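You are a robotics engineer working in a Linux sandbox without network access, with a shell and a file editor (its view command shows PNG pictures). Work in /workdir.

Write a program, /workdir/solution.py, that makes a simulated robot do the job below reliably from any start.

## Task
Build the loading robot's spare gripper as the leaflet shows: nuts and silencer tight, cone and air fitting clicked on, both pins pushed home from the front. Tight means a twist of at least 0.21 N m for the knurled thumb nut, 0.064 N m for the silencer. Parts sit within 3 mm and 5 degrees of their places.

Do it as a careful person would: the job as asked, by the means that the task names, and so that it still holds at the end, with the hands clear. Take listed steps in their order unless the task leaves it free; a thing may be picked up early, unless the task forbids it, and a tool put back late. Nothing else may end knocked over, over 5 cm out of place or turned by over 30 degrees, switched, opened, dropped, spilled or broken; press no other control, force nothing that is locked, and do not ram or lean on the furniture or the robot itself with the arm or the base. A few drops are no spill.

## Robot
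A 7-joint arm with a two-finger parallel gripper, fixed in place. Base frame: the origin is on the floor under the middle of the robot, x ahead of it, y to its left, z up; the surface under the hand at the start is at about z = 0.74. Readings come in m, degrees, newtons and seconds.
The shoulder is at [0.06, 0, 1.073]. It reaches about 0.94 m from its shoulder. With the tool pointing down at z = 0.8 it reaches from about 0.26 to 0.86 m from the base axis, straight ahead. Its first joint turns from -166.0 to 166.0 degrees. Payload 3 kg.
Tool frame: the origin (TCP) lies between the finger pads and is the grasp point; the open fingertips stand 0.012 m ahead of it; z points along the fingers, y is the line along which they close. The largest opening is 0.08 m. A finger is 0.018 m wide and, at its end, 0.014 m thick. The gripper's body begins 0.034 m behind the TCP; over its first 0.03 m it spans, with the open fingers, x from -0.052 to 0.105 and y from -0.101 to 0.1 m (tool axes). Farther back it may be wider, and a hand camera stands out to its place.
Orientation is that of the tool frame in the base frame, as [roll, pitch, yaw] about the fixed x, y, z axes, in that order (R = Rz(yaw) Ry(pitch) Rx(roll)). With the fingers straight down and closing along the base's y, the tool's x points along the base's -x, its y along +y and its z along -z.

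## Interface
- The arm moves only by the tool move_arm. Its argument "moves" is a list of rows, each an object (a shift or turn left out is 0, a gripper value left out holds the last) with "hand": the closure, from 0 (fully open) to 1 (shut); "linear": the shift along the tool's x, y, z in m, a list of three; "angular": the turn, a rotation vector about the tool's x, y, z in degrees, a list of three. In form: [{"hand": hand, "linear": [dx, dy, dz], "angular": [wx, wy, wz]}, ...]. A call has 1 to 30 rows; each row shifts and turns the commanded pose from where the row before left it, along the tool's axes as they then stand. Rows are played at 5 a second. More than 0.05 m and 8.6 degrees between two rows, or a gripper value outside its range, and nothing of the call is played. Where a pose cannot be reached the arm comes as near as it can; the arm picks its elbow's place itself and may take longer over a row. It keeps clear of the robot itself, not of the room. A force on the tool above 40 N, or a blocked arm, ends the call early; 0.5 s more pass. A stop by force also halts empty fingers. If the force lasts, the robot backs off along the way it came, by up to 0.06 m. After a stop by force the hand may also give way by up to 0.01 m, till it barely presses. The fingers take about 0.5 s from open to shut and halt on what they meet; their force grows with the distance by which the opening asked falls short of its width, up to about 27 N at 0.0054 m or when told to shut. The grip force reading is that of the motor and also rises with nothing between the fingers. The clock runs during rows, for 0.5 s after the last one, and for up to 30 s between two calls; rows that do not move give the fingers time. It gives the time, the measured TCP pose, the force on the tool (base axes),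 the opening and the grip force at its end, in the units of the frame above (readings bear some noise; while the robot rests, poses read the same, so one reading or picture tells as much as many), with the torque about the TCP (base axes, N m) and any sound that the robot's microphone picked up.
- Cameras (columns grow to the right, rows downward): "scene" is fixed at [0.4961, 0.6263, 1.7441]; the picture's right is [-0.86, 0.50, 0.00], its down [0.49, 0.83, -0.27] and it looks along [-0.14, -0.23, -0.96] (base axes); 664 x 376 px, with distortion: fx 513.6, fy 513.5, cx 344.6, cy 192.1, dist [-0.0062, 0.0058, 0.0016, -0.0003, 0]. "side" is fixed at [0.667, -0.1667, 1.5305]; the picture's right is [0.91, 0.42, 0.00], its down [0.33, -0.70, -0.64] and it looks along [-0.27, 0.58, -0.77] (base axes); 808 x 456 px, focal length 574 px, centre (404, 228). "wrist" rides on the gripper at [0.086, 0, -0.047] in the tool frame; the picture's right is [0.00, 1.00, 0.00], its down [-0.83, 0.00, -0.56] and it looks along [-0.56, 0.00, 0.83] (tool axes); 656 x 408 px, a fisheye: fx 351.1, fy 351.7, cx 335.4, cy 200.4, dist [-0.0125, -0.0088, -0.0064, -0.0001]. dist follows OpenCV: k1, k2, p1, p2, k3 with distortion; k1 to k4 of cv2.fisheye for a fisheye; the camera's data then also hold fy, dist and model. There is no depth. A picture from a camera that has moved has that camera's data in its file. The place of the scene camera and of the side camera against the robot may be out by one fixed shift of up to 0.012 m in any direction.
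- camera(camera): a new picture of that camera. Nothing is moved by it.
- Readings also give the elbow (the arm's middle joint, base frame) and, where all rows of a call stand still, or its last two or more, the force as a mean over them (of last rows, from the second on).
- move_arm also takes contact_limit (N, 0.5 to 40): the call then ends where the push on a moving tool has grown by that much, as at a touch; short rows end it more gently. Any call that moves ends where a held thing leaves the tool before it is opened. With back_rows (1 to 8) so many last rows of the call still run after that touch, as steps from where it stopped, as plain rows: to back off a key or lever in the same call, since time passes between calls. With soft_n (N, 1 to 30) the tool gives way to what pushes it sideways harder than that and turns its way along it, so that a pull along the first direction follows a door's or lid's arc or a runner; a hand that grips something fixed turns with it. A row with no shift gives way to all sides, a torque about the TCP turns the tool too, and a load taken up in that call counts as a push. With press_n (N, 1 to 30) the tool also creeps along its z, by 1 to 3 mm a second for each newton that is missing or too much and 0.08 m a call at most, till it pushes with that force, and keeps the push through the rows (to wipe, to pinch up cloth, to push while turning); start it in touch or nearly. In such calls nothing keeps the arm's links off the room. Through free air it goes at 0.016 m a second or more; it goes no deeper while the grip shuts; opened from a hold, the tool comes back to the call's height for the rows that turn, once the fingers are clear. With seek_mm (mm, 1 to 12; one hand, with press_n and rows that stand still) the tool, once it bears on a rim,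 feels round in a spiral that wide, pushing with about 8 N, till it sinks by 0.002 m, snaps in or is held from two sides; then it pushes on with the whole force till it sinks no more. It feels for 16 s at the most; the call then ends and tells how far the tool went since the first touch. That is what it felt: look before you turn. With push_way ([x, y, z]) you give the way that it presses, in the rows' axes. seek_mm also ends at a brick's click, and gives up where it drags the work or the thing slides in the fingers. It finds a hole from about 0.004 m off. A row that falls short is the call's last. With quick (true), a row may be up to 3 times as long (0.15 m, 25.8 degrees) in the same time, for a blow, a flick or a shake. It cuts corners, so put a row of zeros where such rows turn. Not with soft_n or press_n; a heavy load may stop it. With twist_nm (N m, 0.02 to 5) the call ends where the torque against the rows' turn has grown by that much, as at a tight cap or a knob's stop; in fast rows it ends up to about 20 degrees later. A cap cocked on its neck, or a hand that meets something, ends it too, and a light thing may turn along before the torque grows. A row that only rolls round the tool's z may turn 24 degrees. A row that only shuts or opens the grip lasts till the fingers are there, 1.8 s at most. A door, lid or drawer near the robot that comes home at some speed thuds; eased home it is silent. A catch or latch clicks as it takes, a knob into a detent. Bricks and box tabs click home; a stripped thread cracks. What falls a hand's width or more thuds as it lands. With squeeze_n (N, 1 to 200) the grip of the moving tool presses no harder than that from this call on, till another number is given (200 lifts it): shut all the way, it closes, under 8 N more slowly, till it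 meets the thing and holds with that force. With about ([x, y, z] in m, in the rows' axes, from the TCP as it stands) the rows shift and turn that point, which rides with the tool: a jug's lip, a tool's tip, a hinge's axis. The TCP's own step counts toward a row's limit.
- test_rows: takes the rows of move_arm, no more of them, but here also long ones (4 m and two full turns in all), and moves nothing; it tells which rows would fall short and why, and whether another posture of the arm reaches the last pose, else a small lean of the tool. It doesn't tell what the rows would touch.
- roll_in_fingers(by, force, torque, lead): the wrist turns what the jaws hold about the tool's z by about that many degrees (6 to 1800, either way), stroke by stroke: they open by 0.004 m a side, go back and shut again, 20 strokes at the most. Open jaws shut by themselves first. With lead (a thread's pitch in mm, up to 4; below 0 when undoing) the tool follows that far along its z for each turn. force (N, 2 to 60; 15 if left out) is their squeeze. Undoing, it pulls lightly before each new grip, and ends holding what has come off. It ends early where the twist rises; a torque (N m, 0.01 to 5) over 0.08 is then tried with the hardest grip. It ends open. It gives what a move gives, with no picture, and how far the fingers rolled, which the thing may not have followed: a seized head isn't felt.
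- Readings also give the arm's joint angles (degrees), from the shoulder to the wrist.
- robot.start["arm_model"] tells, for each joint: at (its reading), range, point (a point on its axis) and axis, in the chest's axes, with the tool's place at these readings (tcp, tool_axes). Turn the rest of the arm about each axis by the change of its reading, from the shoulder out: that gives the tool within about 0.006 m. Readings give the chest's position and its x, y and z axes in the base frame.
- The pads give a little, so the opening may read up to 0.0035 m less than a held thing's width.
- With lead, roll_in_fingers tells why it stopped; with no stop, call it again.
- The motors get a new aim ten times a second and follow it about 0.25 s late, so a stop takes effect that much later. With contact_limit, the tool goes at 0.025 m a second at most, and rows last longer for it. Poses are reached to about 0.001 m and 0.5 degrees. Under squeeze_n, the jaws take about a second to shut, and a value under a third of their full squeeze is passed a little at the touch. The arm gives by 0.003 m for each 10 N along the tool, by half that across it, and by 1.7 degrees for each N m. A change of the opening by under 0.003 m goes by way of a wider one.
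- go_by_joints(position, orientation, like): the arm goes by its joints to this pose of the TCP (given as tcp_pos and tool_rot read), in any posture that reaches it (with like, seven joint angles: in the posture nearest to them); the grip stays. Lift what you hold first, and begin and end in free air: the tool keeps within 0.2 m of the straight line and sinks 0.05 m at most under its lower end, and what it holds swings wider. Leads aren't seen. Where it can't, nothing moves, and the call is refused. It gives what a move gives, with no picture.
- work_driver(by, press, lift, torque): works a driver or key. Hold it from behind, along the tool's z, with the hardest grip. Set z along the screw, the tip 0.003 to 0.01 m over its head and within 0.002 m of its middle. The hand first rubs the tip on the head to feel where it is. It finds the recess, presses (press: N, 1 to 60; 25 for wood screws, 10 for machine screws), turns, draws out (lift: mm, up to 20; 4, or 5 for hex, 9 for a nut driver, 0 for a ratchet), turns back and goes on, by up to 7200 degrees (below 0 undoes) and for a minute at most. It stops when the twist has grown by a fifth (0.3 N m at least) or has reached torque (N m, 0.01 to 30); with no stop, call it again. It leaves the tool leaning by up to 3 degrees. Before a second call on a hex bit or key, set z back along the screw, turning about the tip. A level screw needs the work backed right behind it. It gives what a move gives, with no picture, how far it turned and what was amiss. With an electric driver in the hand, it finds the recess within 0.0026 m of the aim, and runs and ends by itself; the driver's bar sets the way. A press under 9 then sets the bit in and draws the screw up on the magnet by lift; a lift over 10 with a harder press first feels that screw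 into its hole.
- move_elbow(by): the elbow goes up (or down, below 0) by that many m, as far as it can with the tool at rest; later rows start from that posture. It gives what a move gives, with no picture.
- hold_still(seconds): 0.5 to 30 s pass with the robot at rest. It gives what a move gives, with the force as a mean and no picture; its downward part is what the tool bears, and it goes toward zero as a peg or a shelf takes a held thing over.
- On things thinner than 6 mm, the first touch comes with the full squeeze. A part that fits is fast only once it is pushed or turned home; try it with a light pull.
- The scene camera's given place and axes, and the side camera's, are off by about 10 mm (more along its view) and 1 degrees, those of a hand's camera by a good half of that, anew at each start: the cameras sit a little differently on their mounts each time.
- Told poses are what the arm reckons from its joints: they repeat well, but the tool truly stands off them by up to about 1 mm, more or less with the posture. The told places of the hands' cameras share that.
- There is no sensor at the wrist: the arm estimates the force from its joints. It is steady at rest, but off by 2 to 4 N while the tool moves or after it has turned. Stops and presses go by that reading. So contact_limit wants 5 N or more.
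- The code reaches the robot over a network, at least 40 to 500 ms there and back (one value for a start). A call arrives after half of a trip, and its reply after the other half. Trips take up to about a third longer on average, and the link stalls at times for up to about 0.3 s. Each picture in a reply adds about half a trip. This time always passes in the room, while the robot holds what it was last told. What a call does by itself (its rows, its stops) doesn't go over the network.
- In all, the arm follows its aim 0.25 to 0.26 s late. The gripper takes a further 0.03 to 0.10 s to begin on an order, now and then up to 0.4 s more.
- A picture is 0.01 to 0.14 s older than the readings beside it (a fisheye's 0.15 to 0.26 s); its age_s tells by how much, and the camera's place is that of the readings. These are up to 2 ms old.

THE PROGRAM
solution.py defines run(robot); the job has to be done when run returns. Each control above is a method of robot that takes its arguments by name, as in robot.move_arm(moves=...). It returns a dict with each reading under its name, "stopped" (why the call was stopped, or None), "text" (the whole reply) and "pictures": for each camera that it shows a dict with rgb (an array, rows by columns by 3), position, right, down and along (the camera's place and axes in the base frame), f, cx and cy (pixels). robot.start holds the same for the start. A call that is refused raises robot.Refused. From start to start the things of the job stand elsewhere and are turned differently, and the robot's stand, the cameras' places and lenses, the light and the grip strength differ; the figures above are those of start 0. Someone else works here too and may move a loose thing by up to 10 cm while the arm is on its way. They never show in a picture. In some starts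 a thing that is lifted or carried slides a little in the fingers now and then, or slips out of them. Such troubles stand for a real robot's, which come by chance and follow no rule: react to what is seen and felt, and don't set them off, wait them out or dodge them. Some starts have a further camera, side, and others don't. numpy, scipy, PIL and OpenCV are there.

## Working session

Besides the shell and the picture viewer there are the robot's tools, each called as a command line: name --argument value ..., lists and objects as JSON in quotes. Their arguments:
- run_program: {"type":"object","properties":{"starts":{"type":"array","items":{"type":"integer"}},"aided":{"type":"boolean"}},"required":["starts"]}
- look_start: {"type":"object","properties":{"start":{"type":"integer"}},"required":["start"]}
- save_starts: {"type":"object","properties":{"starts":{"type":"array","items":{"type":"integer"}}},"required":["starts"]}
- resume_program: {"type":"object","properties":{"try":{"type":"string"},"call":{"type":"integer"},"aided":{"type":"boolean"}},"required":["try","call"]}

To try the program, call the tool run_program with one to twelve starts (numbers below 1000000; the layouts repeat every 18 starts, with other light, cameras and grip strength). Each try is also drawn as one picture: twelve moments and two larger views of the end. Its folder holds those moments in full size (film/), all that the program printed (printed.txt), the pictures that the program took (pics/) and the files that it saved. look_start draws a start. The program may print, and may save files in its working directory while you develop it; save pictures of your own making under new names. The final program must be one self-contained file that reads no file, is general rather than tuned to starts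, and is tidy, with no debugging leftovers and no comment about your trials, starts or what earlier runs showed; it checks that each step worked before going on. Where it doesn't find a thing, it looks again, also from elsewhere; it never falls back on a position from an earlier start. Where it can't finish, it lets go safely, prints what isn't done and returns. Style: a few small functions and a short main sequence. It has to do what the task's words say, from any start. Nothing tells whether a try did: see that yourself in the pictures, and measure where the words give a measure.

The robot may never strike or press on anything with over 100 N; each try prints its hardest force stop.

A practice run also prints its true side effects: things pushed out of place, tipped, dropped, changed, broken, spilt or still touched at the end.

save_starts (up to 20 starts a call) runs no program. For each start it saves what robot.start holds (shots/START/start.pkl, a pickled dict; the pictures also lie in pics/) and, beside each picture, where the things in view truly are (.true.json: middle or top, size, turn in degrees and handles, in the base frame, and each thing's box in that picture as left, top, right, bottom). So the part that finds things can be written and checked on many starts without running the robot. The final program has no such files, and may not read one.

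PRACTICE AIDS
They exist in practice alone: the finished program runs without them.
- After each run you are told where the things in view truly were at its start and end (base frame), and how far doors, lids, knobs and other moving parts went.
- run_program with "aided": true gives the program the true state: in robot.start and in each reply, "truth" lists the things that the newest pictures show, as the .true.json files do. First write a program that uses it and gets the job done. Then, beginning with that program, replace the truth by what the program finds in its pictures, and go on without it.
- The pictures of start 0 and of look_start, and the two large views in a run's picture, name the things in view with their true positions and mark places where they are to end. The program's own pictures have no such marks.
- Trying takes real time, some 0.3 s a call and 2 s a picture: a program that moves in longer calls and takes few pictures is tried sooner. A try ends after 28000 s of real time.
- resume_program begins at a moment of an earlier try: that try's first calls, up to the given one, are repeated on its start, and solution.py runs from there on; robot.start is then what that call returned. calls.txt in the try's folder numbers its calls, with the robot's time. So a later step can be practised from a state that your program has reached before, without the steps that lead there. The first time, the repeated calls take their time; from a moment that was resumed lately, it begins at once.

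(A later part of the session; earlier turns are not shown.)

View /tmp/a.png

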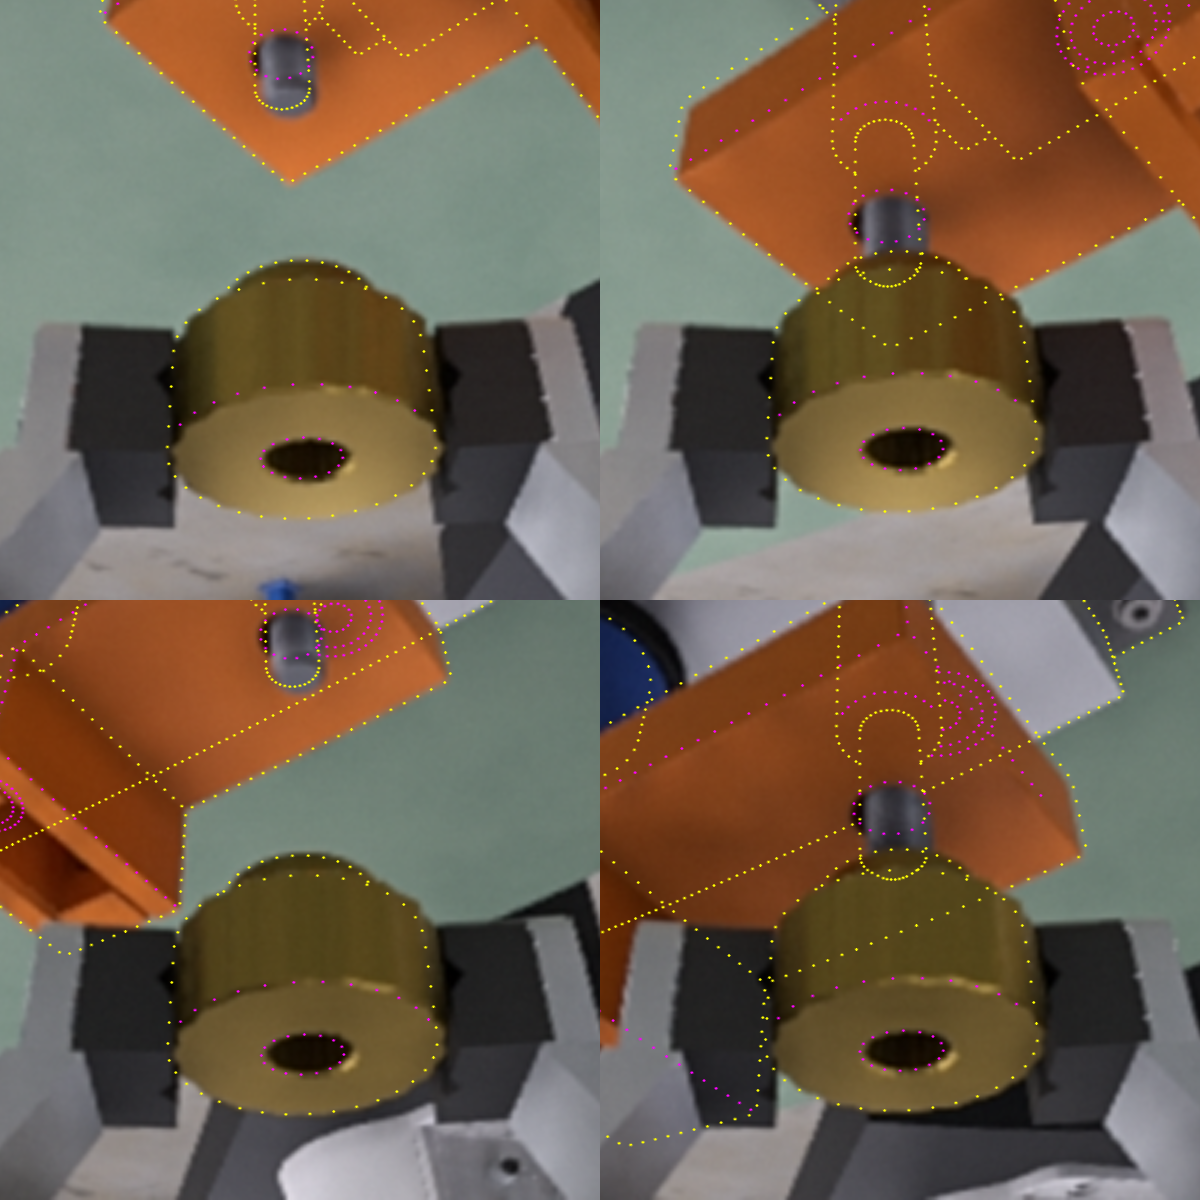

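View /tmp/b.png

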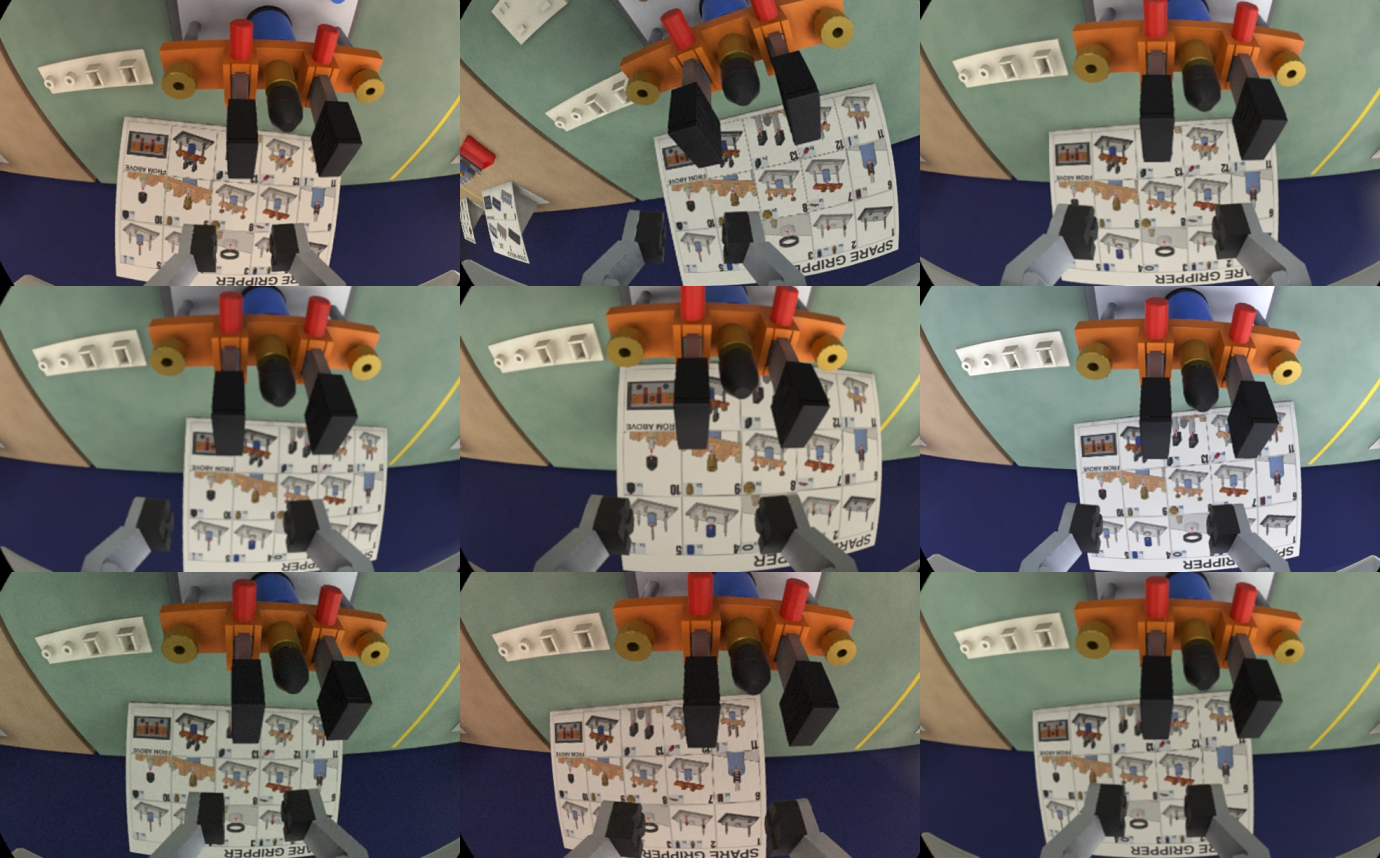

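```bash
cd /workdir && cmp solution.py runs/028_start377/solution.py && cmp solution.py bak/solution_028.py && echo "solution.py is the version that was tried"
```

```text
solution.py is the version that was tried
```

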